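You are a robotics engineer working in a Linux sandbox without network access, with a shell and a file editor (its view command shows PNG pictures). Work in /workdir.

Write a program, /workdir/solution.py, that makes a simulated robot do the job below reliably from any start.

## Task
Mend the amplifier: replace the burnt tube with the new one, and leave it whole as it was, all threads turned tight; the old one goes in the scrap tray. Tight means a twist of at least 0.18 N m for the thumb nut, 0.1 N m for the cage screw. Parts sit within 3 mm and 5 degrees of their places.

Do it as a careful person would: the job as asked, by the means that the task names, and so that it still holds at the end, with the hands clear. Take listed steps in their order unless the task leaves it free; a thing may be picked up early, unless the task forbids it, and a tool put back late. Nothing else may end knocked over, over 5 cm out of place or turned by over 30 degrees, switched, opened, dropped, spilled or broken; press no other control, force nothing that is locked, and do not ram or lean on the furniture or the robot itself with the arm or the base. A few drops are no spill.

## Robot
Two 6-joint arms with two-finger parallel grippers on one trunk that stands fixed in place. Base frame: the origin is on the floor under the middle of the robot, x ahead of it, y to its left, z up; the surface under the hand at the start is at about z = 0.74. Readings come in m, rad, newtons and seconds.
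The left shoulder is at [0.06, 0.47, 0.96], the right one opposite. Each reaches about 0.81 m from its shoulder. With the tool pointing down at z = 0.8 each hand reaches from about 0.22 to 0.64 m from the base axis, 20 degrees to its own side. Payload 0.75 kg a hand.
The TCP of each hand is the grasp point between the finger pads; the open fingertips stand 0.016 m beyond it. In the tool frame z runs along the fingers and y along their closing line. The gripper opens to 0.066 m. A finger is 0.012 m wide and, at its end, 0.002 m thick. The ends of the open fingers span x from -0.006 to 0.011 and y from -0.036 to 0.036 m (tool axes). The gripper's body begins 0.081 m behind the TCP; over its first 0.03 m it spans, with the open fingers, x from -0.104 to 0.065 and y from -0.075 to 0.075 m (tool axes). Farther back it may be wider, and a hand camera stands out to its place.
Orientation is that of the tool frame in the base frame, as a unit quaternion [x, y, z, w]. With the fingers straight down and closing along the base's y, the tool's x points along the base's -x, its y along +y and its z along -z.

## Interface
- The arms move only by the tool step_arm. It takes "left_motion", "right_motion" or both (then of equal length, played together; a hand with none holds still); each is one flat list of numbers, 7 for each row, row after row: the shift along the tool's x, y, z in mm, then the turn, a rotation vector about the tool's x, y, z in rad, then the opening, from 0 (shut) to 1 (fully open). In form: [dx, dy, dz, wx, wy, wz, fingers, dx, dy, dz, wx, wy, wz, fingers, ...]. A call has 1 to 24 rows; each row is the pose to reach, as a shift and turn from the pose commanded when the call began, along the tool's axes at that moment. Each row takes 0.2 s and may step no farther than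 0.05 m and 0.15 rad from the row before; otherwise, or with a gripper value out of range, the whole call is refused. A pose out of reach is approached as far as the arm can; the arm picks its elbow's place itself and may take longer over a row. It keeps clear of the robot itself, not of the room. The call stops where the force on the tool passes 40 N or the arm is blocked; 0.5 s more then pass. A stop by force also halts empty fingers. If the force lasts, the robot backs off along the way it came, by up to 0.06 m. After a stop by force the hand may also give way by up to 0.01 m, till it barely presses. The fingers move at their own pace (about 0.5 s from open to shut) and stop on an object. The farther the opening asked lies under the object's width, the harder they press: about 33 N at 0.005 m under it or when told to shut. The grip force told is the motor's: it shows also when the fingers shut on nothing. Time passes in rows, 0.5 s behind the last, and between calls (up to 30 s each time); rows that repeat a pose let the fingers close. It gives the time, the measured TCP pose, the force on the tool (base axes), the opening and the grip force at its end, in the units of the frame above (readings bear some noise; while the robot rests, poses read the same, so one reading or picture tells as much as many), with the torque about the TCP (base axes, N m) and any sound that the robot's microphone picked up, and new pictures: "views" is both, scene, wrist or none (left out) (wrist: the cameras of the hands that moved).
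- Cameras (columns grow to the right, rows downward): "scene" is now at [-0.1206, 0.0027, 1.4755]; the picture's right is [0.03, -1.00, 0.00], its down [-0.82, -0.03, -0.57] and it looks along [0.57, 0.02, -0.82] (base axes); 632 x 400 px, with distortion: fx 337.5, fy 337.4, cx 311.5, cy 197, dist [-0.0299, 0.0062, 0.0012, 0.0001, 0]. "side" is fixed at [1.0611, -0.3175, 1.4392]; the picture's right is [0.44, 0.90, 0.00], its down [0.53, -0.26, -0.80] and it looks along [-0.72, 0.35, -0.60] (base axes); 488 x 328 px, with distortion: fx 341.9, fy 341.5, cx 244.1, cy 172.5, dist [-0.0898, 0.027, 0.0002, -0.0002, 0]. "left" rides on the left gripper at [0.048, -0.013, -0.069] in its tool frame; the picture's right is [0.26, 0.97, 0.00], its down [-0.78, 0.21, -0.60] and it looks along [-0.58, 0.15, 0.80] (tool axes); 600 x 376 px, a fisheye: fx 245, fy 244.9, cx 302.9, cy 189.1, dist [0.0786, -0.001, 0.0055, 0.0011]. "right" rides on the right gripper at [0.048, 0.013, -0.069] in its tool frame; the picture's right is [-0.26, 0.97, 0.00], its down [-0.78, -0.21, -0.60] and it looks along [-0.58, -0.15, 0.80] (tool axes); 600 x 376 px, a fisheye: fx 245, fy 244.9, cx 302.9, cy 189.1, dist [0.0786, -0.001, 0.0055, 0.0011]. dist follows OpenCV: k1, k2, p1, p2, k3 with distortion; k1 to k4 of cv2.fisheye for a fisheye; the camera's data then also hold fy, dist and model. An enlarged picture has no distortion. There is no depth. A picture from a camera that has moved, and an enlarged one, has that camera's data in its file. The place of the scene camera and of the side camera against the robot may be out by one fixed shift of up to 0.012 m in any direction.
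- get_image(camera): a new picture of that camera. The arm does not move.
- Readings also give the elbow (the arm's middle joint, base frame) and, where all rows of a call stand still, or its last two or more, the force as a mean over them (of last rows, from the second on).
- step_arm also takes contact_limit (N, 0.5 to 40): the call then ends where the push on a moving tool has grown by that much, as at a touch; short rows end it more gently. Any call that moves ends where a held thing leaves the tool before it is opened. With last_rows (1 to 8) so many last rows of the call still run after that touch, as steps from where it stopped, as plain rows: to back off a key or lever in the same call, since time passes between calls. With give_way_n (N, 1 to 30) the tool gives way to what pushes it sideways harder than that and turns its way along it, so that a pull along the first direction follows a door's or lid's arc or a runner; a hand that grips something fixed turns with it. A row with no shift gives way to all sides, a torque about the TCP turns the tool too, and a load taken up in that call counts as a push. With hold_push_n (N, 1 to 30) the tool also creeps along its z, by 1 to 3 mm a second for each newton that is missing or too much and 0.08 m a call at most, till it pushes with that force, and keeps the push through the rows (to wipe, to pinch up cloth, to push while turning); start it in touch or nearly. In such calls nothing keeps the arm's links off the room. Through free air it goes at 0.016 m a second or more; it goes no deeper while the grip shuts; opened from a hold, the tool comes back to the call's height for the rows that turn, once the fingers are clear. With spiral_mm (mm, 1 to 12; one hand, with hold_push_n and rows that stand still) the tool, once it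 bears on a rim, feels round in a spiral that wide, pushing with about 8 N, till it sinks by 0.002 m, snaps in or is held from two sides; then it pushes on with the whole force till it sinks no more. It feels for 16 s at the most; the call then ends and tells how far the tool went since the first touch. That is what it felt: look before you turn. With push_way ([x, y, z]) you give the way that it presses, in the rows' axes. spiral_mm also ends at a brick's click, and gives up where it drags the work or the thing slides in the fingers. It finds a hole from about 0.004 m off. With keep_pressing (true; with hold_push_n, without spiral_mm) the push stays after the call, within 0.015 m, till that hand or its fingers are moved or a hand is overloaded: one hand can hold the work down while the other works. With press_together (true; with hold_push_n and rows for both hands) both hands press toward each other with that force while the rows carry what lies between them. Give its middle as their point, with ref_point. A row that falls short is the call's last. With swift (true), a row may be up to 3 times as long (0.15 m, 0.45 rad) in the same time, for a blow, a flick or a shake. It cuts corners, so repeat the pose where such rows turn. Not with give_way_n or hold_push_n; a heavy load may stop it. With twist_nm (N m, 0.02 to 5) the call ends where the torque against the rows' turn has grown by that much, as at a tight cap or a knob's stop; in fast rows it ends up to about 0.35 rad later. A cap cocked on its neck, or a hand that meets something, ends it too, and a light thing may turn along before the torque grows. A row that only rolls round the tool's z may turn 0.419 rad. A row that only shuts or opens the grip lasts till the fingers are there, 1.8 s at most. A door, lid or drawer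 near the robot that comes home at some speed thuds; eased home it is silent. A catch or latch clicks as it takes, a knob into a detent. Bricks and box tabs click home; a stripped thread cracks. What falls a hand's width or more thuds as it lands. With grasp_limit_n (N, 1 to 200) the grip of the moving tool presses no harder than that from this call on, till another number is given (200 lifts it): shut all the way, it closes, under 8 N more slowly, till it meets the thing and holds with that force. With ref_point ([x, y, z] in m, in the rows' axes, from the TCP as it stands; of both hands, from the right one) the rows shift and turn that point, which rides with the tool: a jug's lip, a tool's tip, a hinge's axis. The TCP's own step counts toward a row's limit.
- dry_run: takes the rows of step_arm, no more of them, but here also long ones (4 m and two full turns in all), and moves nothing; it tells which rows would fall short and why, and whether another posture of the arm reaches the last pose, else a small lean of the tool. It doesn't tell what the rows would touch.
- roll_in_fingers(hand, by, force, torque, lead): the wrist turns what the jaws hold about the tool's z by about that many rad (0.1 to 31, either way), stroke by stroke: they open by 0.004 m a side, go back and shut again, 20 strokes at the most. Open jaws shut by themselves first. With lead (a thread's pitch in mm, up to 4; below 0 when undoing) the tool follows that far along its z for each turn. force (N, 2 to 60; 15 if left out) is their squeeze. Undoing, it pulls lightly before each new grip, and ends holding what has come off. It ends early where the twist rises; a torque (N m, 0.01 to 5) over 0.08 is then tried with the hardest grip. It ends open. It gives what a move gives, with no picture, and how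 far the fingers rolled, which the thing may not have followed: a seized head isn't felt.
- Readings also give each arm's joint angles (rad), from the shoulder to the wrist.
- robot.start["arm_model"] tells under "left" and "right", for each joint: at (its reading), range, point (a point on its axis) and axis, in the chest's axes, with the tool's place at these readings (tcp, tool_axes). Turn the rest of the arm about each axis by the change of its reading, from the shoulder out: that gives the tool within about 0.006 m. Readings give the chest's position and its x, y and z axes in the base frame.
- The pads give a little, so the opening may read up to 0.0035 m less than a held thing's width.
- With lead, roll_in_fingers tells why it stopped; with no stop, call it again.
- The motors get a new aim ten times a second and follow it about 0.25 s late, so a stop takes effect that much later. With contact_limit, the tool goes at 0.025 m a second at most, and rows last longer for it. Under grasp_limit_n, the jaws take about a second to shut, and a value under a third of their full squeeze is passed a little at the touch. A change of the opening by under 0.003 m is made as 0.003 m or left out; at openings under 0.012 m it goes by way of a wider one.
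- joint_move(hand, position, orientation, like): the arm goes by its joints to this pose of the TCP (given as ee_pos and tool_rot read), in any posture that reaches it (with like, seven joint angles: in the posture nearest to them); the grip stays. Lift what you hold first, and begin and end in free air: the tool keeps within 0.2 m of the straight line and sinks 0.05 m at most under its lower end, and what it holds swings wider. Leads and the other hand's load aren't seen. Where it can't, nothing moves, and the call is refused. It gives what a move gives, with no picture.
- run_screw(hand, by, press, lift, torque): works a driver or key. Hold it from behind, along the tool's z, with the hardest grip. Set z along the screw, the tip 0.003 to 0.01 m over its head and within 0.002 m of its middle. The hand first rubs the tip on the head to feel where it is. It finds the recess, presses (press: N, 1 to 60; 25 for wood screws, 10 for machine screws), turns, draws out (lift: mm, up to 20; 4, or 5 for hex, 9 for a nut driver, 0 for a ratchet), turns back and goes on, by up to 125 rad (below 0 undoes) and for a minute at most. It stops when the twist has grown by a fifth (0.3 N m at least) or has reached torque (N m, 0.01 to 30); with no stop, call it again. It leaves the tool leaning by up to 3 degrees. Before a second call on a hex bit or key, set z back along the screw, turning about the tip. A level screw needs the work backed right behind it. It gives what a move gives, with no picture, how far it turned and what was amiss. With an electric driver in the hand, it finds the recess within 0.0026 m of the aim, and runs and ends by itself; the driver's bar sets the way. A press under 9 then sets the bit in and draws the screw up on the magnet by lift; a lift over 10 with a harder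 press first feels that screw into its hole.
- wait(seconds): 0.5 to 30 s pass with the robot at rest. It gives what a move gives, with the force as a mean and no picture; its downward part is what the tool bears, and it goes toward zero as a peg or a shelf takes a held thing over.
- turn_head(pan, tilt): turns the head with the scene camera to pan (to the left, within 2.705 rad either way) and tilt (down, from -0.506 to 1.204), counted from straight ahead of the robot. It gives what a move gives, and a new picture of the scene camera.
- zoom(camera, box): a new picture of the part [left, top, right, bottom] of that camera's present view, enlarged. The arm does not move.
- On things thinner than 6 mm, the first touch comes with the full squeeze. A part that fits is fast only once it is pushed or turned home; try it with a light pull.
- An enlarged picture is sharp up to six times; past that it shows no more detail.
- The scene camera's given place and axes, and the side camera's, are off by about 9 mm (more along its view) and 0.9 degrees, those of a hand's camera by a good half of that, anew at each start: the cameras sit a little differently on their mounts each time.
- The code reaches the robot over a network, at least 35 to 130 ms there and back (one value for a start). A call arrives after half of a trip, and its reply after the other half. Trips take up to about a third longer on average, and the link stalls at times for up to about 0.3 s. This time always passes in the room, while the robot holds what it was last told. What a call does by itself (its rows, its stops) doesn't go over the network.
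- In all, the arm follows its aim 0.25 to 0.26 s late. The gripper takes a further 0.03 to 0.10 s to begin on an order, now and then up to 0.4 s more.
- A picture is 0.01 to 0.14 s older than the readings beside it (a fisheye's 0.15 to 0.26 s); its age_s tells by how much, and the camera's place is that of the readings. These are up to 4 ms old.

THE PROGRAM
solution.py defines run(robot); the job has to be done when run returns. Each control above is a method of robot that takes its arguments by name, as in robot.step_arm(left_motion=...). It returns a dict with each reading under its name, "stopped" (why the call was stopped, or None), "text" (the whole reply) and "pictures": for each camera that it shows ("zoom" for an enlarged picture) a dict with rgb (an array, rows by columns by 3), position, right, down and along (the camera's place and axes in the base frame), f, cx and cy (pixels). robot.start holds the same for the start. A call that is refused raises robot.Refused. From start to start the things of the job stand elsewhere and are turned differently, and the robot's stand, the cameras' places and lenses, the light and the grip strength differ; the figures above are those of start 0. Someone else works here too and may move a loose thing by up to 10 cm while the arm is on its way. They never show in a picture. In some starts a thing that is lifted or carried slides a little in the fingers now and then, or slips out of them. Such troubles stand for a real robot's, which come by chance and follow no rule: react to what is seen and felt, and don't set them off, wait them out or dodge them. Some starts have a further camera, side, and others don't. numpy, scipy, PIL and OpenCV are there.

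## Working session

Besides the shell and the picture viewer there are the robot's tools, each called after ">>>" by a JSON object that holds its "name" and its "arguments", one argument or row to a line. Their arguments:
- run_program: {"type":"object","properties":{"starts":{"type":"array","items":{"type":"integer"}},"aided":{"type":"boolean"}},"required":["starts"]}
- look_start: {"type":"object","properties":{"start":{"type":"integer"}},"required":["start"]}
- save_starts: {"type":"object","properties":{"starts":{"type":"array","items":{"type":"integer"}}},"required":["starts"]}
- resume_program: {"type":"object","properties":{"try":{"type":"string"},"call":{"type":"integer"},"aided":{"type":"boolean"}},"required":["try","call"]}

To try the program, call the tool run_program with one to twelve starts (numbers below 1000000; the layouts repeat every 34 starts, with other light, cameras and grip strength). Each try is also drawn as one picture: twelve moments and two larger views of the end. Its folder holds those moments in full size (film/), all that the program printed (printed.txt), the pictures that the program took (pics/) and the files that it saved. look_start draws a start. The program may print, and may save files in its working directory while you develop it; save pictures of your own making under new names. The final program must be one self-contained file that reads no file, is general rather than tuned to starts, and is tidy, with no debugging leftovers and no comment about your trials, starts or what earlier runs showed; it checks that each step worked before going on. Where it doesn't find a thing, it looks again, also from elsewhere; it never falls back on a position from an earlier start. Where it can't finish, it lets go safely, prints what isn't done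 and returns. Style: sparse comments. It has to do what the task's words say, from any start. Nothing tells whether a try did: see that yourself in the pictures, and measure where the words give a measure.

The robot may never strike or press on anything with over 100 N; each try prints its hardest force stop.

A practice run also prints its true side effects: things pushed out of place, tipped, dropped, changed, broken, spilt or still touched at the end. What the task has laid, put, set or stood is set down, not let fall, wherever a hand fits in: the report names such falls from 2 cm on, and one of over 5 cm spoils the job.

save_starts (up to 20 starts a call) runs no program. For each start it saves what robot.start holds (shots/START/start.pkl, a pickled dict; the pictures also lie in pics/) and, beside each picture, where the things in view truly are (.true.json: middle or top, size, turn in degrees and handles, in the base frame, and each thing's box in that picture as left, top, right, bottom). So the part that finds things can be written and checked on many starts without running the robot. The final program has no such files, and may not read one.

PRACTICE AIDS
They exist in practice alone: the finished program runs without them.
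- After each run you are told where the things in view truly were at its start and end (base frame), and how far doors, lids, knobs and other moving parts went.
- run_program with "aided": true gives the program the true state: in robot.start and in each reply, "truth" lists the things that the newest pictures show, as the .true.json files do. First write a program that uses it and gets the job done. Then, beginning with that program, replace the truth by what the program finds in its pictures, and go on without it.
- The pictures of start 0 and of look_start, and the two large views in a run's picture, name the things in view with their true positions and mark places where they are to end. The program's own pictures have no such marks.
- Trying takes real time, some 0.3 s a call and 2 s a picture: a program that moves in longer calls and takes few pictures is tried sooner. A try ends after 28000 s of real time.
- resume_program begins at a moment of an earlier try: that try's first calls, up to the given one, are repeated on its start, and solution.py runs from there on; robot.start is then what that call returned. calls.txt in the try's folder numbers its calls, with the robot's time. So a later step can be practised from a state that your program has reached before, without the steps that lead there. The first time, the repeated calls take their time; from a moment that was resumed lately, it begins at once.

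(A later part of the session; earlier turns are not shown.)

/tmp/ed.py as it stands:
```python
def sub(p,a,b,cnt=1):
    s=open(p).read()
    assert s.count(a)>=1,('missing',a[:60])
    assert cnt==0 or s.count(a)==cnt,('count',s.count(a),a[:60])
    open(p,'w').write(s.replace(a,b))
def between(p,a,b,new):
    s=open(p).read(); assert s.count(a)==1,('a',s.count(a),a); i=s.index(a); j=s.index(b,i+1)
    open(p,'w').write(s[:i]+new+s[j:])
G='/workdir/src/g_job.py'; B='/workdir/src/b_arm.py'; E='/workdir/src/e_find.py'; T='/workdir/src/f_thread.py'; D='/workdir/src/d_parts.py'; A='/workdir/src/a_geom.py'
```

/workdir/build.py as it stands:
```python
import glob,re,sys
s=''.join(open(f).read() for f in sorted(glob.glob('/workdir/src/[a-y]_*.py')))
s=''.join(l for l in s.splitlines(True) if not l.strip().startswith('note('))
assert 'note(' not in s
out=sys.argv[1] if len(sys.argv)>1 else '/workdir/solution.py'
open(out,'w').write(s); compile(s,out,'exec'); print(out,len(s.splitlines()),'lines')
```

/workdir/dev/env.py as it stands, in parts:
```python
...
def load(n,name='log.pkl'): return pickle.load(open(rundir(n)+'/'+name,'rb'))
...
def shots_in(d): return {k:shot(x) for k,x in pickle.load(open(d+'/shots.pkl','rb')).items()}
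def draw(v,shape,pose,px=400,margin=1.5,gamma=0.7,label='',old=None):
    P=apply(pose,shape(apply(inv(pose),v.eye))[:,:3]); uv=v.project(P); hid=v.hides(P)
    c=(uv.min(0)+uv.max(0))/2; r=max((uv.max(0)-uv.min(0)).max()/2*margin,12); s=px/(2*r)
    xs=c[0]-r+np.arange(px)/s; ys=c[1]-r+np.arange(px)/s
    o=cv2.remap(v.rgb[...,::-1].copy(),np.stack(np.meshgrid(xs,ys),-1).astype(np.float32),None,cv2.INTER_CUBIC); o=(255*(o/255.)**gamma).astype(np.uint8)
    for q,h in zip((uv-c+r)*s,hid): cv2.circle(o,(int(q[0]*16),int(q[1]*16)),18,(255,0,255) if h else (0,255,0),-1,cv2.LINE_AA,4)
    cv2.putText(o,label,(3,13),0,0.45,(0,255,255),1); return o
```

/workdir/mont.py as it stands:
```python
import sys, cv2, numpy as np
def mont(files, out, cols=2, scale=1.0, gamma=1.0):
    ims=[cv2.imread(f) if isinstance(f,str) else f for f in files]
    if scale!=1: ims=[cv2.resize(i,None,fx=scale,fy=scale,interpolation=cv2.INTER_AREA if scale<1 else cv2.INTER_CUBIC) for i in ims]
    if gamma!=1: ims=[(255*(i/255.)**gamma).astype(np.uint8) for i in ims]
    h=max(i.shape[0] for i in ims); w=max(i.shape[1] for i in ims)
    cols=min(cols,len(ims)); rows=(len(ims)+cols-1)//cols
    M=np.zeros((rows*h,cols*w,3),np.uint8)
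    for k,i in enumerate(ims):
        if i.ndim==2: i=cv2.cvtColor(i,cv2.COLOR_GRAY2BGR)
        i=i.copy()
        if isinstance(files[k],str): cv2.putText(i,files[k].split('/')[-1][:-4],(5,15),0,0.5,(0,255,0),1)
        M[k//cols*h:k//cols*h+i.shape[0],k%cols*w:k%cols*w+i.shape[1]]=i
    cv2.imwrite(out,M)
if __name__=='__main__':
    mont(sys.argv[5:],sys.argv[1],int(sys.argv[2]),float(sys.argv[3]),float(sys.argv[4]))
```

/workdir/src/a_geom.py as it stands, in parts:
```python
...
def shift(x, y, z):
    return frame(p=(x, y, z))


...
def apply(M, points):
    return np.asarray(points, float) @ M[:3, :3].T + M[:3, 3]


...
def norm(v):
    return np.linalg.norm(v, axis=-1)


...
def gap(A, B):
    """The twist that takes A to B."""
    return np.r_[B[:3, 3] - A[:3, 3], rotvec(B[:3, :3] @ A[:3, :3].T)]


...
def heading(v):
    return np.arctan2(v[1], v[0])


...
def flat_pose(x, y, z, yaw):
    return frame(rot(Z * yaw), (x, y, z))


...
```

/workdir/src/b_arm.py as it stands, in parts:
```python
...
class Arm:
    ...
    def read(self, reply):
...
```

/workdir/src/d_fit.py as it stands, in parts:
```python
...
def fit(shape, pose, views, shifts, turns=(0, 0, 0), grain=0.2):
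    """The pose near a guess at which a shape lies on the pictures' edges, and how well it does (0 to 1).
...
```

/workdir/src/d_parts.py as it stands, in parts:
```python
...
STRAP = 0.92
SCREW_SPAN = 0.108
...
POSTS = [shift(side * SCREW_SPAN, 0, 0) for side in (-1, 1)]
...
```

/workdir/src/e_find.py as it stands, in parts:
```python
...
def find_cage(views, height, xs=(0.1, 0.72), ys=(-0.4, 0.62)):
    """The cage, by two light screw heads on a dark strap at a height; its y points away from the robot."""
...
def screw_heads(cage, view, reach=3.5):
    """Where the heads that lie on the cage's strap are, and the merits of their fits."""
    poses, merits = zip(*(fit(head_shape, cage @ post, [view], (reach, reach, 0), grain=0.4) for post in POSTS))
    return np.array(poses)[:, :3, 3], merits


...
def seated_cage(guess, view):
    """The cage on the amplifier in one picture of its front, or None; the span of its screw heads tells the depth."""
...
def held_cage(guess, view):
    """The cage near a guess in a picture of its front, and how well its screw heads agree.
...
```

View /workdir/v/a.png

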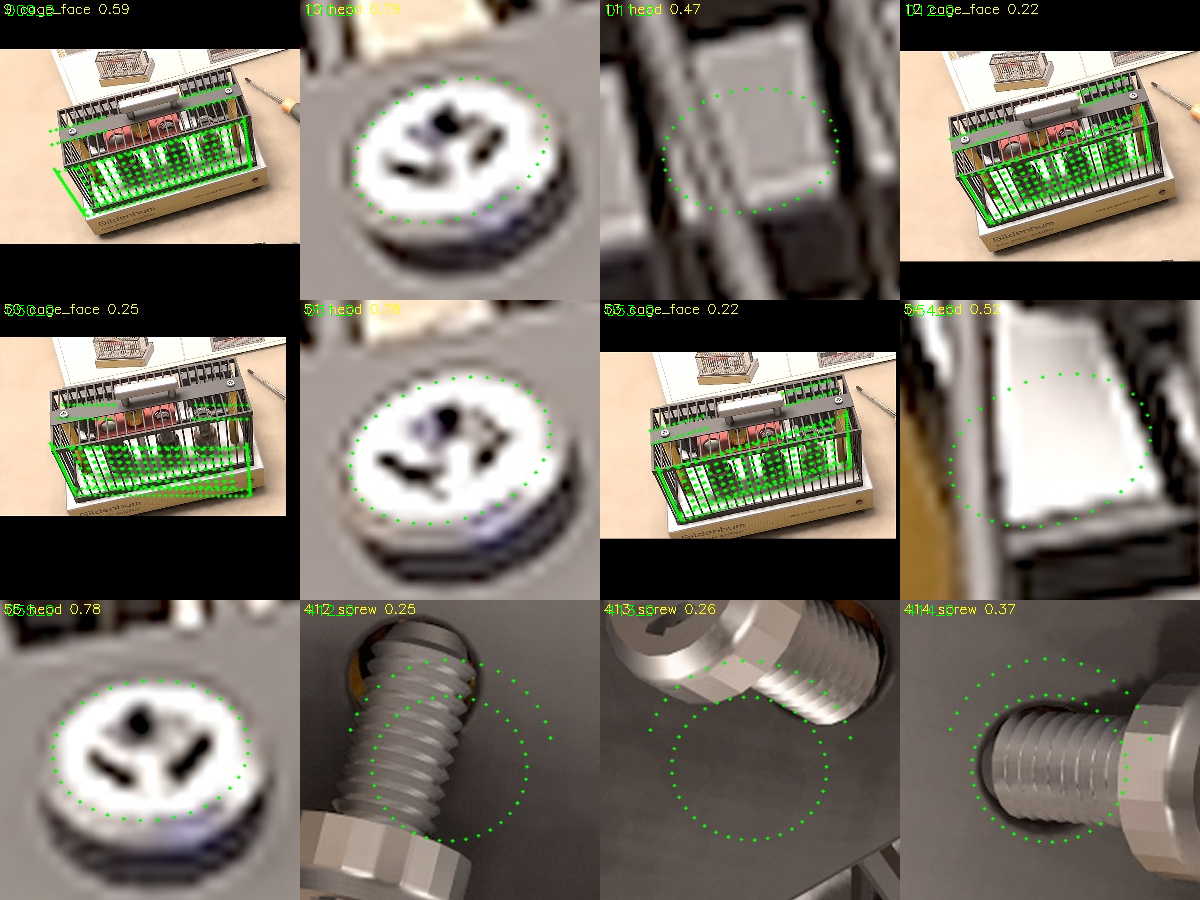

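```bash
cd /workdir; grep -n "def keep" -A8 dev/env.py; grep -n "def load_shots\|def shot\|def unkeep\|def view_of" -A8 dev/*.py | head -30; ls dev | tr '\n' ' '; sed -n 1,29p src/e_find.py; grep -n "def head_shape" -A5 src/d_parts.py
```

```text
27:def keep(name,v):
28-    SHOTS[name]=dict(rgb=v.rgb,focal=v.focal,centre=v.centre,model=v.model,dist=v.dist,pose=v.pose.copy(),tool=v.owner.pose if hasattr(v.owner,'pose') else None); 
29-    os.makedirs('s',exist_ok=True); cv2.imwrite(f's/{name}.png',v.rgb[...,::-1]); return v
30-def shot(d):
31-    p=dict(rgb=d['rgb'],f=d['focal'][0],fy=d['focal'][1],cx=d['centre'][0],cy=d['centre'][1],model=d['model'],dist=d['dist'],right=d['pose'][:3,0],down=d['pose'][:3,1],along=d['pose'][:3,2],position=d['pose'][:3,3])
32-    v=View(p); v.tool=d['tool']; return v
33-def shots(n): return {k:shot(d) for k,d in load(n,'shots.pkl').items()}
34-def quick(robot,n=None,anchor=True):
35-    n=start_no() if n is None else n
--
92:def keep(name,v):
93-    SHOTS[name]=pack(v); return v
94-def runs(n): return sorted(_g.glob(f'/workdir/runs/{n:03d}_*'),key=lambda d:int(d.split('start')[-1]))
95-def shots_in(d): return {k:shot(x) for k,x in pickle.load(open(d+'/shots.pkl','rb')).items()}
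96-def draw(v,shape,pose,px=400,margin=1.5,gamma=0.7,label='',old=None):
97-    P=apply(pose,shape(apply(inv(pose),v.eye))[:,:3]); uv=v.project(P); hid=v.hides(P)
98-    c=(uv.min(0)+uv.max(0))/2; r=max((uv.max(0)-uv.min(0)).max()/2*margin,12); s=px/(2*r)
99-    xs=c[0]-r+np.arange(px)/s; ys=c[1]-r+np.arange(px)/s
100-    o=cv2.remap(v.rgb[...,::-1].copy(),np.stack(np.meshgrid(xs,ys),-1).astype(np.float32),None,cv2.INTER_CUBIC); o=(255*(o/255.)**gamma).astype(np.uint8)
dev/env.py:30:def shot(d):
dev/env.py-31-    p=dict(rgb=d['rgb'],f=d['focal'][0],fy=d['focal'][1],cx=d['centre'][0],cy=d['centre'][1],model=d['model'],dist=d['dist'],right=d['pose'][:3,0],down=d['pose'][:3,1],along=d['pose'][:3,2],position=d['pose'][:3,3])
dev/env.py-32-    v=View(p); v.tool=d['tool']; return v
dev/env.py:33:def shots(n): return {k:shot(d) for k,d in load(n,'shots.pkl').items()}
dev/env.py-34-def quick(robot,n=None,anchor=True):
dev/env.py-35-    n=start_no() if n is None else n
dev/env.py-36-    rb=Rec(robot); now=robot.start; resumed=now['clock']>0
dev/env.py-37-    if resumed: rb.start=pickle.load(open(f'/workdir/shots/{n}/start.pkl','rb'))
dev/env.py-38-    cell=Cell(rb); cell.reply=now
dev/env.py-39-    for a,e in zip(cell.arms,pickle.load(open(f'/workdir/dev/cal/{n}.pkl','rb'))): a.errors=e; a.read(now); a.grip=min(1,a.width/OPEN) if a.squeeze<3 else 0
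dev/env.py-40-    for a in cell.arms:
dev/env.py-41-        a.aim=a.q+a.sag(a.q)
--
dev/env.py:89:def shot(d):
dev/env.py-90-    p=dict(rgb=d['rgb'],f=d['focal'][0],fy=d['focal'][1],cx=d['centre'][0],cy=d['centre'][1],model=d['model'],dist=d['dist'],right=d['pose'][:3,0],down=d['pose'][:3,1],along=d['pose'][:3,2],position=d['pose'][:3,3])
dev/env.py-91-    v=View(p); v.tool=d['tool']; v.opening=d.get('opening',0.066); v.side=d.get('side'); return v
dev/env.py-92-def keep(name,v):
dev/env.py-93-    SHOTS[name]=pack(v); return v
dev/env.py-94-def runs(n): return sorted(_g.glob(f'/workdir/runs/{n:03d}_*'),key=lambda d:int(d.split('start')[-1]))
dev/env.py:95:def shots_in(d): return {k:shot(x) for k,x in pickle.load(open(d+'/shots.pkl','rb')).items()}
dev/env.py-96-def draw(v,shape,pose,px=400,margin=1.5,gamma=0.7,label='',old=None):
dev/env.py-97-    P=apply(pose,shape(apply(inv(pose),v.eye))[:,:3]); uv=v.project(P); hid=v.hides(P)
dev/env.py-98-    c=(uv.min(0)+uv.max(0))/2; r=max((uv.max(0)-uv.min(0)).max()/2*margin,12); s=px/(2*r)
dev/env.py-99-    xs=c[0]-r+np.arange(px)/s; ys=c[1]-r+np.arange(px)/s
dev/env.py-100-    o=cv2.remap(v.rgb[...,::-1].copy(),np.stack(np.meshgrid(xs,ys),-1).astype(np.float32),None,cv2.INTER_CUBIC); o=(255*(o/255.)**gamma).astype(np.uint8)
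dev/env.py-101-    for q,h in zip((uv-c+r)*s,hid): cv2.circle(o,(int(q[0]*16),int(q[1]*16)),18,(255,0,255) if h else (0,255,0),-1,cv2.LINE_AA,4)
dev/env.py-102-    cv2.putText(o,label,(3,13),0,0.45,(0,255,255),1); return o
__pycache__ aimchk.py ba.pkl ba.py base.py cal cg.py cg2.py design.py drv.py env.py fa.py fb.py fit.py fric.py fric2.py ft.py ft2.py key.py key2.py lag.py lay.py lean.py lg.sh ll.py m1.py p1.py pk.py pr.py sfm.py sol_dev.py t1.py t_a.py t_cagefit.py t_cal.py t_carry.py t_heads.py t_leaf.py t_lean.py t_ncc.py t_ncc2.py t_park.py t_park2.py t_park3.py t_seat.py t_sh.py t_sh2.py tm.py tm2.py tracks.pkl 

# ---------------------------------------------------------------- maps of level planes

class Plan:
    """A square grid over a part of the table; rows run along x."""

    def __init__(self, xs, ys, pitch):
        self.origin, self.pitch = np.array([xs[0], ys[0]]), pitch
        self.xy = np.stack(np.meshgrid(np.arange(*xs, pitch), np.arange(*ys, pitch), indexing='ij'), -1)

    def points(self, z):
        return np.dstack([self.xy, np.full(self.xy.shape[:2], z)])

    def paint(self, view, z, farthest=0.6):
        """The log colours that a view gives the plane at a height; NaN where it shows nothing."""
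        points = self.points(z)
        uv, way = view.project(points), view.eye - points
        shown = view.inside(uv, 4) & (norm(way) < farthest) & (unit(way)[..., 2] > 0.45) & (view.sample(view.fingers, uv) == 0)
        colours = np.log(view.sample(view.rgb, uv).astype(np.float32) + 14)
        return np.where(shown[..., None], colours, np.float32('nan'))

    def at(self, image, points):
        index = (np.asarray(points)[..., :2] - self.origin) / self.pitch
        return ndimage.map_coordinates(image, np.moveaxis(index, -1, 0), order=1, mode='nearest')


def middle(stack, share=0.5):
    """A quantile over the first axis that leaves out NaN."""
21:def head_shape(eye):
22-    """The bright top of a screw's head, from afar."""
23-    return ring(5, 3, LIGHT)
24-
25-
26-def cage_shape(eye):
```

```bash
cd /workdir; cat dev/t_seat.py; sed -n 84,89p dev/env.py; cat src/d_fit.py | sed -n 1,200p | grep -n "def fit" -A45
```

```text
exec(open('/workdir/dev/env.py').read())
for d in sorted(_g.glob('runs/077_*')+_g.glob('runs/065_*')+_g.glob('runs/078_*')+_g.glob('runs/059_*')):
    try: F=pickle.load(open(d+'/fits.pkl','rb')); S=shots_in(d)
    except Exception as e: print(d,e); continue
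    for i,f in enumerate(F):
        if f['name']=='cage_frame_shape' and len(f['views'])==1 and f['shifts'][0]>=20 and S[f['views'][0]].tool is None:
            v=S[f['views'][0]]; t=time.time()
            try: M=seated_cage(v)
            except Trouble as e: print(d,e); break
            g=gap(f['guess'],M)
            print(d[5:],(g[:3]*1000).round(1),np.degrees(g[3:]).round(1),'heads',np.round(screw_heads(M,v)[1],2),((screw_heads(M,v)[0]-apply(M,[p[:3,3] for p in POSTS]))*1000).round(1)[:,:2].ravel(),'face',round(fit(cage_face_shape,M,[v],(0.5,0,0),grain=0.4)[1],2),'dot',round(find_cage([v],STRAP)[1],3),f'{time.time()-t:.1f}s',flush=True)
            break
def st(a,tag='',r=None):
    print(f'{tag:10s} t={a.cell.reply["clock"]:.0f} tip',(apply(a.pose,[0,0,0.0162])*1000).round(1),'tilt',np.degrees(a.pose[:2,2]).round(1),f'q6={a.q[5]:.2f} w={a.width*1000:.1f} sq={a.squeeze}',a.force,a.moment,(r['stopped'] or '') if r else '',extra(r) if r else '')
def tr(r,name): return [(t['centre'],t['yaw'],t['tilt']) for t in r.get('truth',[]) if t['name']==name]
def pack(v):
    return dict(rgb=v.rgb,focal=v.focal,centre=v.centre,model=v.model,dist=v.dist,pose=v.pose.copy(),tool=v.tool,opening=getattr(v,'opening',0.066),side=getattr(v.owner,'side',None))
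def shot(d):
87:def fit(shape, pose, views, shifts, turns=(0, 0, 0), grain=0.2):
88-    """The pose near a guess at which a shape lies on the pictures' edges, and how well it does (0 to 1).
89-
90-    The search goes as far as shifts (mm) and turns (degrees) along the shape's own axes.
91-    """
92-    limits = np.r_[np.multiply(shifts, MM), np.radians(turns)]
93-    size = norm(shape(apply(inv(pose), views[0].eye))[:, :3]).max()
94-    levers = np.array([1, 1, 1, size, size, size])
95-    random, total, spread = np.random.default_rng(0), np.zeros(6), limits.copy()
96-    blur = max((spread * levers).max() / 10, grain * MM)
97-    for last in range(20):
98-        step = blur / 2
99-        count = int(min(norm(spread * levers) / step, 40)) + 2
100-        found = [profiles(shape, pose, v, blur, np.arange(-count, count + 1) * step) for v in views]
101-        strength, J = (np.concatenate(part) for part in zip(*found))
102-        if len(J) < 12:
103-            return pose, 0.0
104-        table, base = strength.ravel().astype(np.float32), np.arange(len(J)) * (2 * count + 1)
105-
106-        def merit(twists):
107-            at = np.clip(twists @ J.T / step + count, 0, 2 * count - 1e-3).astype(np.float32)
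108-            index = at.astype(int)
109-            part = at - index
110-            return (table[base + index] * (1 - part) + table[base + index + 1] * part).mean(1)
111-
112-        twists = np.vstack([np.zeros(6), random.uniform(-1, 1, (250 * np.count_nonzero(limits), 6)) * spread])
113-        for noise in (0.3, 0.2, 0.12, 0.07, 0.04, 0.02):
114-            cost = 0.015 * (((total + twists) / (limits + 1e-12)) ** 2).sum(1) - merit(twists)
115-            best = twists[np.argsort(cost)[:20]]
116-            twists = np.vstack([best, np.repeat(best, 15, 0) + noise * spread * random.normal(size=(300, 6))])
117-        pose, total = pose @ frame(rot(best[0, 3:]), best[0, :3]), total + best[0]
118-        if blur <= grain * MM and last:
119-            return pose, float(merit(best[:1])[0])
120-        spread = np.minimum(limits, 4 * blur / levers)
121-        blur = max(blur / 2, grain * MM)
```

```bash
cd /workdir; cat > /tmp/e3.py <<'E'
exec(open('/tmp/ed.py').read())
between(E,"def seated_cage(guess, view):","def held_cage(guess, view):",'''def seated_cage(guess, view):
    """The cage on the amplifier in one picture of its front, or None; the span of its screw heads tells the depth."""
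    tried = [screw_heads(guess @ shift(x, y, 0), view, 8) for x, y in product(np.linspace(-0.048, 0.048, 9), repeat=2)]
    places, merits = (np.array(part) for part in zip(*tried))
    heads = places[merits.argmax(0), [0, 1]]
    for _ in range(2):
        heads = view.eye + (heads - view.eye) * 2 * SCREW_SPAN / norm(heads[1] - heads[0])
        pose = flat_pose(*heads.mean(0), heading(heads[1] - heads[0]))
        heads = screw_heads(pose, view)[0]
    pose = fit(cage_face_shape, pose, [view], (2.5, 4, 4), (1.5, 1, 1), 0.4)[0]
    return pose if min(screw_heads(pose, view)[1]) > 0.62 and norm(gap(guess, pose)[3:]) < 0.07 else None


''')
E
python /tmp/e3.py; cat > dev/t_seat.py <<'E'
exec(open('/workdir/dev/env.py').read())
np.set_printoptions(suppress=True,linewidth=200)
for d in sorted(_g.glob('runs/088_*')+_g.glob('runs/081_*')+_g.glob('runs/080_*')+_g.glob('runs/078_*')+_g.glob('runs/077_*')):
    try: F=pickle.load(open(d+'/fits.pkl','rb')); S=shots_in(d)
    except Exception as e: print(d,e); continue
    amp=next((f['pose'] for f in F if f['name']=='cage_shape'),None)
    for i,f in enumerate(F):
        if f['name'] in('head_shape','cage_frame_shape') and len(f['views'])==1 and S[f['views'][0]].tool is None:
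            v=S[f['views'][0]]; t=time.time()
            M=seated_cage(amp,v)
            if M is None: print(d,'NONE'); break
            g=gap(amp,M)
            print(d[5:],(g[:3]*1000).round(1),np.degrees(g[3:]).round(1),'heads',np.round(screw_heads(M,v)[1],2),((screw_heads(M,v)[0]-apply(M,[p[:3,3] for p in POSTS]))*1000).round(1)[:,:2].ravel(),'face',round(fit(cage_face_shape,M,[v],(0.5,0,0),grain=0.4)[1],2),f'{time.time()-t:.1f}s',flush=True)
            break
E
python dev/t_seat.py
```

```text
077_start306 [  7.8 -18.   -4.5] [-0.2  0.8 -0.1] heads [0.77 0.82] [6.  2.4 5.7 0.5] face 0.73 1.7s
runs/077_start307 NONE
077_start308 [-0.7  8.4 -1. ] [ 0.4  0.2 -0.1] heads [0.83 0.84] [ 5.4  1.2  5.5 -0.1] face 0.72 1.6s
runs/077_start310 NONE
runs/077_start317 NONE
runs/077_start321 NONE
078_start263 [-2.1 -1.5 16.3] [-0.2  0.5 -0. ] heads [0.81 0.82] [ 0.5  0.2  0.5 -0.1] face 0.69 1.7s
078_start310 [ 7.8  6.2 11.5] [0.  0.1 0. ] heads [0.84 0.78] [ 0.7 -0.3  0.7  0. ] face 0.66 0.8s
078_start317 [-13.4  -2.4  15.2] [-0.4  0.1  0.4] heads [0.83 0.81] [ 0.5 -0.2  0.  -0.4] face 0.72 1.7s
078_start320 [ 17.9 -15.2   6.8] [ 0.3  0.2 -1.2] heads [0.81 0.82] [ 0.3 -0.   0.6  0. ] face 0.66 1.6s
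078_start321 [ 3.1 -3.8  8.2] [-0.   0.7 -0. ] heads [0.81 0.8 ] [0.5 0.3 0.3 0. ] face 0.65 1.5s
080_start344 [ 0.9  1.2 12.8] [ 0.4  0.3 -0.4] heads [0.83 0.81] [-0.3 -0.1  1.1  0.1] face 0.66 0.9s
080_start351 [-0.2 -0.1 12.7] [-0.2  0.1  0. ] heads [0.8  0.82] [-0.1 -0.1  0.2 -0.2] face 0.67 0.7s
080_start352 [-0.7 -0.6 13.5] [0.  0.  0.3] heads [0.81 0.82] [0. 0. 0. 0.] face 0.69 1.5s
080_start355 [-0.7  0.  13.3] [0.2 0.2 0.4] heads [0.81 0.81] [ 0.   0.4 -1.   0.5] face 0.64 1.5s
080_start358 [ 1.  -0.3  5.6] [-0.   0.4  0. ] heads [0.81 0.82] [-0.6 -0.1 -0.5  0.1] face 0.69 1.5s
080_start360 [ 0.3  0.5 11.7] [-0.3  0.1  0.1] heads [0.83 0.81] [ 0.1 -0.6 -0.2 -1. ] face 0.72 1.5s
080_start364 [-0.9  1.7 14.9] [-0.3 -0.2 -0. ] heads [0.82 0.82] [ 0.3 -1.4  0.  -1.4] face 0.68 1.5s
080_start367 [ 1.1 -0.3 13.5] [ 0.  -0.3  0.2] heads [0.83 0.83] [ 0.4  0.3 -0.3  0.3] face 0.71 1.6s
runs/080_start405 NONE
081_start351 [-6.8 -7.9  8.5] [-0.2  0.5 -0. ] heads [0.83 0.82] [ 0.6 -0.3  0.2 -0.2] face 0.71 0.7s
081_start358 [10.7  0.   3.4] [ 0.   0.1 -0.4] heads [0.83 0.82] [-0.1 -0.2  0.   0. ] face 0.7 0.9s
081_start367 [ 3.7 12.7  9.3] [-0.1  0.3  1. ] heads [0.82 0.84] [-0.   0.2 -0.1  0.2] face 0.73 1.7s
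081_start373 [-9.1 -6.1 30.3] [ 0.3 -0.5 -0.4] heads [0.82 0.82] [ 0.   0.  -0.  -0.2] face 0.71 1.2s
081_start405 [19.9  6.4 -8.2] [ 0.2 -0.2 -0.4] heads [0.84 0.8 ] [ 0.4 -0.3  1.  -0.1] face 0.67 0.9s
081_start414 [-28.5  -8.4  14.7] [-0.   0.8 -0.5] heads [0.83 0.83] [ 0.   0.   0.2 -0.2] face 0.74 1.6s
081_start416 [-20.2   7.6  11. ] [ 0.   0.7 -0.3] heads [0.82 0.81] [-0.   0.2  0.2  0.1] face 0.68 1.6s
081_start418 [14.9 17.1  0.1] [0.  0.5 0.3] heads [0.82 0.82] [ 0.1  0.2  0.3 -0. ] face 0.69 0.7s
081_start421 [  7.8 -20.7  -6.2] [-0.1  0.2 -0.3] heads [0.83 0.83] [0. 0. 0. 0.] face 0.72 1.5s
081_start424 [-5.1 16.   9.7] [0.  0.4 3. ] heads [0.83 0.83] [-0.2 -0.1  0.   0. ] face 0.72 1.5s
081_start425 [-7.2 21.7 18.2] [0.  0.7 1.3] heads [0.82 0.83] [ 0.3  0.   0.2 -0.2] face 0.72 1.5s
081_start427 [15.  -7.4  6. ] [-0.1 -0.3 -0.6] heads [0.83 0.83] [ 0.3  0.   0.2 -0.2] face 0.71 1.5s
088_start442 [ 3.2 -0.4  3.2] [-0.2  0.3  0.1] heads [0.82 0.82] [0.3 0.  0.  0. ] face 0.72 1.5s
088_start443 [-13.5  13.8  20. ] [-0.   0.7  1.1] heads [0.83 0.81] [ 0.3 -0.2  0.3 -0.4] face 0.72 0.7s
088_start446 [-3.9 22.1  8.2] [-0.   0.1  0.4] heads [0.84 0.81] [ 0.7 -0.   0.6  0.1] face 0.68 0.7s
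088_start450 [ 3.8 -5.7 -1.1] [ 0.   0.6 -0.9] heads [0.81 0.83] [ 0.   0.   0.3 -0.1] face 0.73 1.6s
088_start451 [ -2.6 -11.7   7.1] [-0.  -0.  -0.1] heads [0.79 0.81] [ 0.7  0.2  0.6 -0.1] face 0.72 0.7s
088_start452 [ 20.5 -27.7   4.4] [-0.3  0.2 -0.8] heads [0.83 0.82] [ 0.3 -0.3 -0.  -0.2] face 0.69 0.7s
088_start453 [-12.3 -11.4  17.7] [ 0.1  0.  -0.6] heads [0.83 0.82] [ 0.   0.   0.3 -0.2] face 0.71 0.7s
runs/088_start457 NONE
088_start460 [ 3.6 -3.5 -1.7] [-0.2  0.5  0.7] heads [0.83 0.83] [ 0.3 -0.3  0.1 -0.4] face 0.73 0.7s
088_start467 [-1.1 20.5  3.3] [ 0.3  0.4 -0.1] heads [0.82 0.82] [ 0.6 -0.   0.5  0.2] face 0.73 1.0s
088_start473 [19.  -0.7 10.7] [ 0.  -0.2 -0.7] heads [0.84 0.79] [0.  0.  0.4 0.3] face 0.65 1.1s
088_start490 [-1.3  0.7  5.6] [0.1 0.4 0.1] heads [0.82 0.83] [0.6 0.1 0.6 0. ] face 0.68 1.6s
```

```bash
cd /workdir; cat > /tmp/t2.py <<'E'
exec(open('/workdir/dev/env.py').read())
np.set_printoptions(suppress=True,linewidth=200)
ims=[]
for d in ['runs/088_start457','runs/080_start405','runs/077_start307','runs/077_start310','runs/077_start317','runs/077_start321']:
    F=pickle.load(open(d+'/fits.pkl','rb')); S=shots_in(d)
    amp=next((f['pose'] for f in F if f['name']=='cage_shape'),None)
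    f=next(f for f in F if f['name'] in('head_shape','cage_frame_shape') and len(f['views'])==1 and S[f['views'][0]].tool is None)
    v=S[f['views'][0]]
    tried=[screw_heads(amp@shift(x,y,0),v,8) for x,y in product(np.linspace(-0.048,0.048,9),repeat=2)]
    places,merits=(np.array(p) for p in zip(*tried))
    for k in (0,1):
        o=np.argsort(-merits[:,k])[:5]; print(d,k,[(((places[i,k]-(amp@POSTS[k])[:3,3])*1000).round()[:2].tolist(),round(merits[i,k],2)) for i in o])
    ims.append(draw(v,cage_shape,amp,400,1.4))
cv2.imwrite('v/a.png',np.vstack([np.hstack(ims[:3]),np.hstack(ims[3:])]))
E
rm -f v/a.png; python /tmp/t2.py | sed 's/np.float64//g'
```

```text
runs/088_start457 0 [([-16.0, 7.0], (0.78)), ([-52.0, -52.0], (0.67)), ([-42.0, -41.0], (0.56)), ([12.0, -2.0], (0.52)), ([11.0, -24.0], (0.46))]
runs/088_start457 1 [([3.0, 49.0], (0.5)), ([3.0, 38.0], (0.46)), ([2.0, 6.0], (0.45)), ([11.0, 7.0], (0.44)), ([11.0, 49.0], (0.42))]
runs/080_start405 0 [([-18.0, -34.0], (0.84)), ([-26.0, -26.0], (0.83)), ([12.0, 6.0], (0.83)), ([7.0, -43.0], (0.74)), ([12.0, 6.0], (0.58))]
runs/080_start405 1 [([15.0, 2.0], (0.79)), ([-64.0, 12.0], (0.71)), ([-27.0, 16.0], (0.59)), ([26.0, 10.0], (0.52)), ([-35.0, 24.0], (0.5))]
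runs/077_start307 0 [([-8.0, 16.0], (0.78)), ([-7.0, 16.0], (0.78)), ([-8.0, 16.0], (0.75)), ([18.0, -43.0], (0.65)), ([-8.0, 16.0], (0.65))]
runs/077_start307 1 [([-13.0, 15.0], (0.71)), ([-13.0, 16.0], (0.68)), ([15.0, 43.0], (0.63)), ([14.0, 32.0], (0.6)), ([14.0, 22.0], (0.58))]
runs/077_start310 0 [([21.0, 14.0], (0.84)), ([-11.0, -31.0], (0.81)), ([-20.0, -23.0], (0.7)), ([38.0, 37.0], (0.66)), ([54.0, 22.0], (0.66))]
runs/077_start310 1 [([2.0, -5.0], (0.59)), ([-35.0, -10.0], (0.59)), ([26.0, 9.0], (0.57)), ([-25.0, -16.0], (0.57)), ([-39.0, 19.0], (0.55))]
runs/077_start317 0 [([7.0, -0.0], (0.84)), ([7.0, -0.0], (0.84)), ([-48.0, -25.0], (0.51)), ([32.0, -38.0], (0.51)), ([27.0, -38.0], (0.51))]
runs/077_start317 1 [([9.0, -9.0], (0.63)), ([34.0, -13.0], (0.47)), ([34.0, -2.0], (0.45)), ([29.0, 22.0], (0.44)), ([-39.0, 43.0], (0.44))]
runs/077_start321 0 [([18.0, 2.0], (0.66)), ([18.0, 2.0], (0.59)), ([40.0, 3.0], (0.48)), ([-14.0, -49.0], (0.48)), ([-41.0, -34.0], (0.46))]
runs/077_start321 1 [([18.0, -4.0], (0.7)), ([18.0, -4.0], (0.67)), ([31.0, 8.0], (0.57)), ([41.0, 52.0], (0.5)), ([31.0, -15.0], (0.48))]
```

View /workdir/v/a.png

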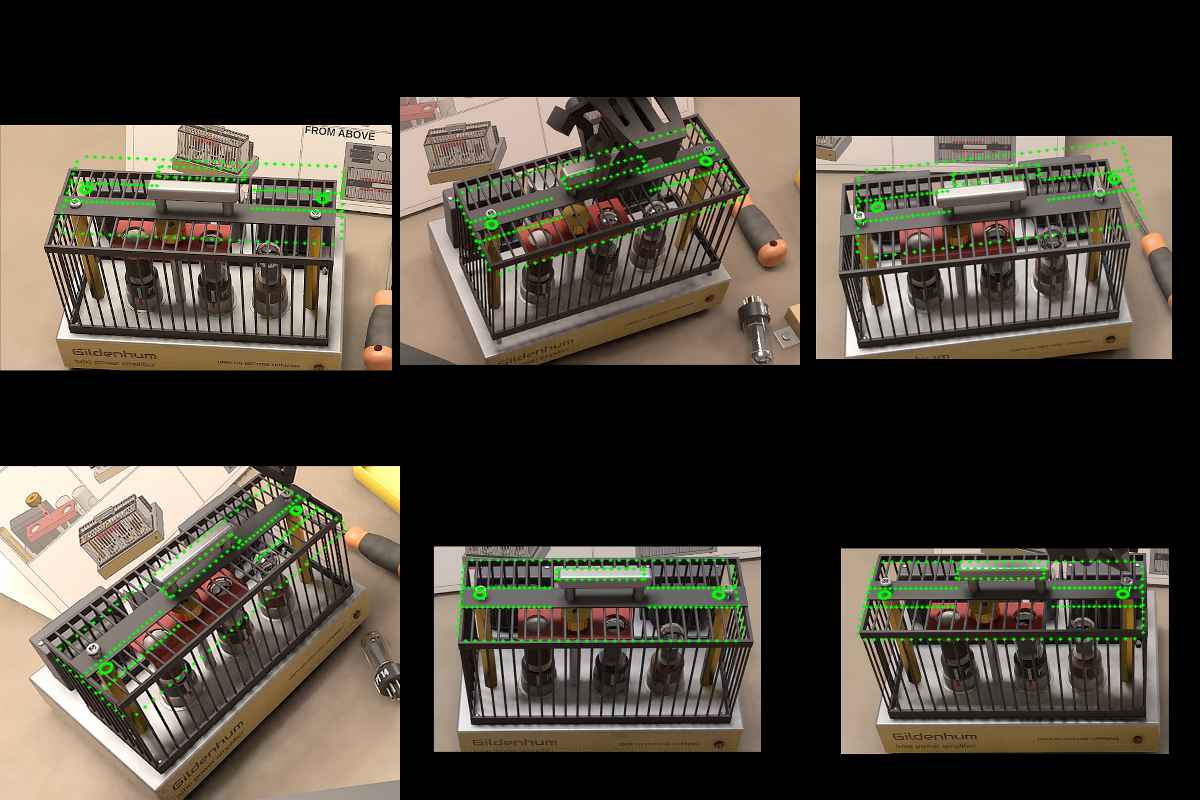

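```bash
cd /workdir; cat > /tmp/e3.py <<'E'
exec(open('/tmp/ed.py').read())
between(E,"def seated_cage(guess, view):","def held_cage(guess, view):",'''def seated_cage(guess, view):
    """The cage on the amplifier in one picture of its front, or None; the span of its screw heads tells the depth."""
    poses, found = [guess @ shift(x, y, 0) for x, y in product(np.linspace(-0.049, 0.049, 15), repeat=2)], []
    for pose in sorted(poses, key=lambda M: -sum(screw_heads(M, view, 5)[1]))[:8]:
        for reach in (5, 3.5):
            heads = screw_heads(pose, view, reach)[0]
            heads = view.eye + (heads - view.eye) * 2 * SCREW_SPAN / norm(heads[1] - heads[0])
            pose = flat_pose(*heads.mean(0), heading(heads[1] - heads[0]))
        pose, merit = fit(cage_face_shape, pose, [view], (2.5, 4, 4), (1.5, 1, 1), 0.4)
        found.append((merit + min(screw_heads(pose, view)[1]), pose))
    merit, pose = max(found, key=lambda pair: pair[0])
    return pose if merit > 1.2 else None


''')
E
python /tmp/e3.py; sed -i "s/+_g.glob('runs\/080_\*')//; s/+_g.glob('runs\/077_\*')//" dev/t_seat.py; python dev/t_seat.py; grep -n "find_cage(" src/*.py
```

```text
078_start263 [-1.9 -1.6 16.2] [-0.2  0.6  0. ] heads [0.81 0.83] [ 0.2  0.2  0.5 -0. ] face 0.69 2.4s
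078_start310 [ 5.3  5.6 14.4] [0.2 0.4 0.7] heads [0.84 0.78] [ 1.3 -0.3  0.1 -0.6] face 0.66 2.3s
078_start317 [-13.3  -2.4  15.2] [-0.3  0.2  0.5] heads [0.83 0.81] [ 0.3 -0.1 -0.1 -0.4] face 0.71 2.4s
078_start320 [ 18.  -15.2   6.6] [ 0.2  0.2 -1.2] heads [0.81 0.82] [ 0.3  0.1  0.6 -0. ] face 0.66 2.3s
078_start321 [ 3.2 -3.8  8.1] [ 0.   0.8 -0. ] heads [0.8 0.8] [0.3 0.2 0.6 0.1] face 0.65 2.3s
081_start351 [-6.2 -8.   7.8] [-0.2  0.6 -0.1] heads [0.83 0.82] [ 0.5 -0.1  0.4 -0.4] face 0.71 2.3s
081_start358 [11.1  0.   2.8] [ 0.   0.3 -0.4] heads [0.83 0.82] [ 0.   0.   0.2 -0.1] face 0.71 2.2s
081_start367 [ 3.7 12.7  9.3] [-0.1  0.2  1. ] heads [0.82 0.84] [-0.1  0.2  0.   0. ] face 0.73 2.2s
081_start373 [-1.8 -3.8 20.1] [0.  1.1 0.8] heads [0.81 0.81] [ 5.7  1.8  0.3 -2.9] face 0.58 2.3s
081_start405 [19.9  6.5 -7.9] [ 0.2 -0.4 -0.4] heads [0.84 0.8 ] [ 0.3 -0.4  0.3 -0.3] face 0.68 2.4s
081_start414 [-28.9  -8.6  15.1] [ 0.   0.7 -0.5] heads [0.83 0.83] [-0.1  0.2  0.4 -0. ] face 0.74 2.3s
081_start416 [-20.3   7.7  11. ] [ 0.1  0.5 -0.2] heads [0.81 0.81] [0.  0.  0.3 0. ] face 0.68 2.5s
081_start418 [14.5 17.1  0.6] [0.  0.4 0.4] heads [0.82 0.82] [0.2 0.1 0.3 0.1] face 0.69 2.4s
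081_start421 [  8.1 -20.6  -6.8] [-0.1  0.3 -0.3] heads [0.83 0.83] [0.3 0.1 0.  0. ] face 0.73 2.3s
081_start424 [-8.9 14.9 13. ] [-0.3  0.   1.7] heads [0.83 0.82] [-1.2  0.   2.7  1.2] face 0.66 2.2s
081_start425 [-7.5 21.6 18.4] [0.1 0.6 1.3] heads [0.82 0.83] [ 0.3  0.1  0.3 -0. ] face 0.71 2.2s
081_start427 [14.7 -7.3  6.2] [-0.2 -0.5 -0.6] heads [0.83 0.83] [ 0.3 -0.   0.3 -0.1] face 0.72 2.2s
088_start442 [ 3.6 -0.4  2.8] [-0.1  0.4  0.1] heads [0.82 0.82] [0.3 0.2 0.  0. ] face 0.72 2.2s
088_start443 [-13.9  13.8  20.5] [0.  0.6 1.1] heads [0.83 0.82] [ 0.3 -0.3  0.3 -0.4] face 0.72 2.2s
088_start446 [-3.9 22.1  8.2] [-0.1  0.1  0.5] heads [0.84 0.81] [ 0.7 -0.1  0.6  0.1] face 0.68 2.3s
088_start450 [ 3.6 -5.8 -0.8] [-0.1  0.7 -1. ] heads [0.81 0.83] [0.  0.2 0.3 0. ] face 0.73 2.3s
088_start451 [ -2.6 -11.7   7.3] [-0.1  0.  -0.1] heads [0.79 0.81] [ 0.5  0.1  0.5 -0. ] face 0.72 2.2s
088_start452 [ 20.6 -27.7   4.2] [-0.3  0.1 -0.8] heads [0.83 0.82] [ 0.3 -0.2  0.1 -0.2] face 0.69 2.2s
088_start453 [-12.4 -11.4  17.8] [ 0.1  0.  -0.6] heads [0.83 0.82] [-0.1 -0.   0.3 -0.1] face 0.71 2.3s
088_start457 [-18.7   5.6   1. ] [ 0.2  1.1 -0.2] heads [0.81 0.83] [0.5 0.4 0.8 0.3] face 0.69 2.2s
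088_start460 [ 3.1 -3.4 -1.3] [-0.1  0.4  0.8] heads [0.83 0.83] [ 0.5 -0.4  0.1 -0.4] face 0.73 2.2s
088_start467 [-1.1 20.4  3.5] [0.4 0.4 0. ] heads [0.82 0.82] [ 0.3 -0.1  0.3  0.3] face 0.73 2.2s
088_start473 [18.7 -0.6 11.1] [-0.  -0.2 -0.7] heads [0.84 0.79] [ 0.1 -0.2  0.1  0.2] face 0.65 2.2s
088_start490 [-1.1  0.8  5.4] [0.1 0.4 0.2] heads [0.83 0.83] [ 0.6  0.1  0.6 -0.1] face 0.68 2.2s
src/e_find.py:34:def find_cage(views, height, xs=(0.1, 0.72), ys=(-0.4, 0.62)):
src/g_job.py:68:        amp, merit = find_cage(self.views[self.left] + self.views[self.right], STRAP)
src/g_job.py:271:            guesses = [find_cage(views, TABLE + part.origin, (0.1, 0.72), (-0.1, 0.8))[0]]
```

```bash
cd /workdir; cat > /tmp/e3.py <<'E'
exec(open('/tmp/ed.py').read())
between(E,"def seated_cage(guess, view):","def held_cage(guess, view):",'''def seated_cage(guess, view):
    """The cage on the amplifier in one picture of its front, or None; the span of its screw heads tells the depth."""
    poses, found = [guess @ shift(x, y, 0) for x, y in product(np.linspace(-0.049, 0.049, 15), repeat=2)], []
    poses = [guess, find_cage([view], STRAP)[0]] + sorted(poses, key=lambda M: -sum(screw_heads(M, view, 5)[1]))[:10]
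    for pose in [M for M in poses if M is not None]:
        for reach in (6, 5, 3.5):
            heads = screw_heads(pose, view, reach)[0]
            heads = view.eye + (heads - view.eye) * 2 * SCREW_SPAN / norm(heads[1] - heads[0])
            pose = flat_pose(*heads.mean(0), heading(heads[1] - heads[0]))
        pose, merit = fit(cage_face_shape, pose, [view], (2.5, 4, 4), (1.5, 1, 1), 0.4)
        found.append((merit + min(screw_heads(pose, view)[1]), pose))
    merit, pose = max(found, key=lambda pair: pair[0])
    return pose if merit > 1.2 else None


''')
E
python /tmp/e3.py; python dev/t_seat.py | awk '{print}' | grep -v "^088_start4[456][02-9]"
```

```text
078_start263 [-1.9 -1.6 16.2] [-0.2  0.4 -0. ] heads [0.81 0.83] [ 0.3  0.2  0.5 -0.1] face 0.69 2.8s
078_start310 [ 5.1  5.4 14.8] [0.2 0.6 0.7] heads [0.84 0.78] [ 1.3 -0.3  0.2 -0.6] face 0.66 2.8s
078_start317 [-13.4  -2.5  15.3] [-0.3  0.1  0.3] heads [0.83 0.81] [ 0.   0.   0.2 -0.2] face 0.72 2.7s
078_start320 [ 18.  -15.1   6.6] [ 0.2  0.  -1.2] heads [0.81 0.82] [ 0.3  0.   0.6 -0. ] face 0.66 2.6s
078_start321 [ 3.  -3.8  8.3] [-0.   0.7 -0. ] heads [0.8 0.8] [0.3 0.1 0.3 0.1] face 0.65 2.6s
081_start351 [-6.1 -8.   7.8] [-0.2  0.7 -0.1] heads [0.83 0.82] [ 0.5 -0.2  0.3 -0.4] face 0.71 2.7s
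081_start358 [10.8 -0.   3.2] [ 0.   0.  -0.4] heads [0.83 0.82] [0. 0. 0. 0.] face 0.7 2.7s
081_start367 [ 3.6 12.6  9.4] [-0.1  0.2  1. ] heads [0.82 0.84] [-0.1  0.2 -0.1  0.2] face 0.73 2.7s
081_start373 [-9.4 -6.3 30.6] [ 0.4 -0.6 -0.4] heads [0.82 0.82] [-0.3  0.   0.3  0.1] face 0.71 2.8s
081_start405 [20.   6.5 -7.8] [ 0.2 -0.2 -0.3] heads [0.84 0.8 ] [ 0.2 -0.4  0.3 -0.3] face 0.67 2.8s
081_start414 [-28.7  -8.6  15. ] [ 0.   0.8 -0.5] heads [0.83 0.83] [-0.1  0.2  0.3 -0.1] face 0.74 2.6s
081_start416 [-20.    7.7  10.7] [ 0.   0.7 -0.3] heads [0.82 0.81] [0.1 0.2 0.3 0. ] face 0.68 2.6s
081_start418 [14.7 17.1  0.4] [-0.1  0.5  0.3] heads [0.82 0.82] [ 0.2  0.1  0.3 -0. ] face 0.69 2.7s
081_start421 [  8.2 -20.6  -7. ] [-0.1  0.3 -0.2] heads [0.83 0.83] [0.4 0.1 0.  0. ] face 0.73 2.7s
081_start424 [-5.4 16.  10. ] [0.  0.3 2.9] heads [0.83 0.83] [-0.2 -0.1  0.2 -0. ] face 0.72 2.7s
081_start425 [-7.2 21.6 18.2] [0.1 0.7 1.3] heads [0.82 0.82] [ 0.3  0.1  0.3 -0.1] face 0.72 2.7s
081_start427 [15.  -7.4  5.9] [-0.2 -0.3 -0.7] heads [0.83 0.83] [ 0.3  0.1  0.3 -0.1] face 0.72 2.6s
088_start451 [ -2.7 -11.7   7.2] [-0. -0. -0.] heads [0.79 0.81] [ 0.5  0.1  0.5 -0.1] face 0.72 2.6s
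088_start473 [18.7 -0.7 11.3] [ 0.  -0.  -0.6] heads [0.84 0.79] [-0.2 -0.2  0.1  0.2] face 0.65 2.8s
088_start490 [-1.3  0.7  5.7] [0.1 0.3 0.2] heads [0.83 0.83] [ 0.6  0.1  0.6 -0. ] face 0.68 2.8s
```

```bash
cd /workdir; python build.py; python /tmp/lint.py; cp solution.py old/solution_089.py; cp dev/sol_dev.py solution.py; cat solution.py
```

```text
/workdir/solution.py 2280 lines
unused top set()
undefined set()
self attrs undefined {'sum'}
long lines 2 161
exec(open('/workdir/dev/drv.py').read())
def run(robot): full(robot)
```

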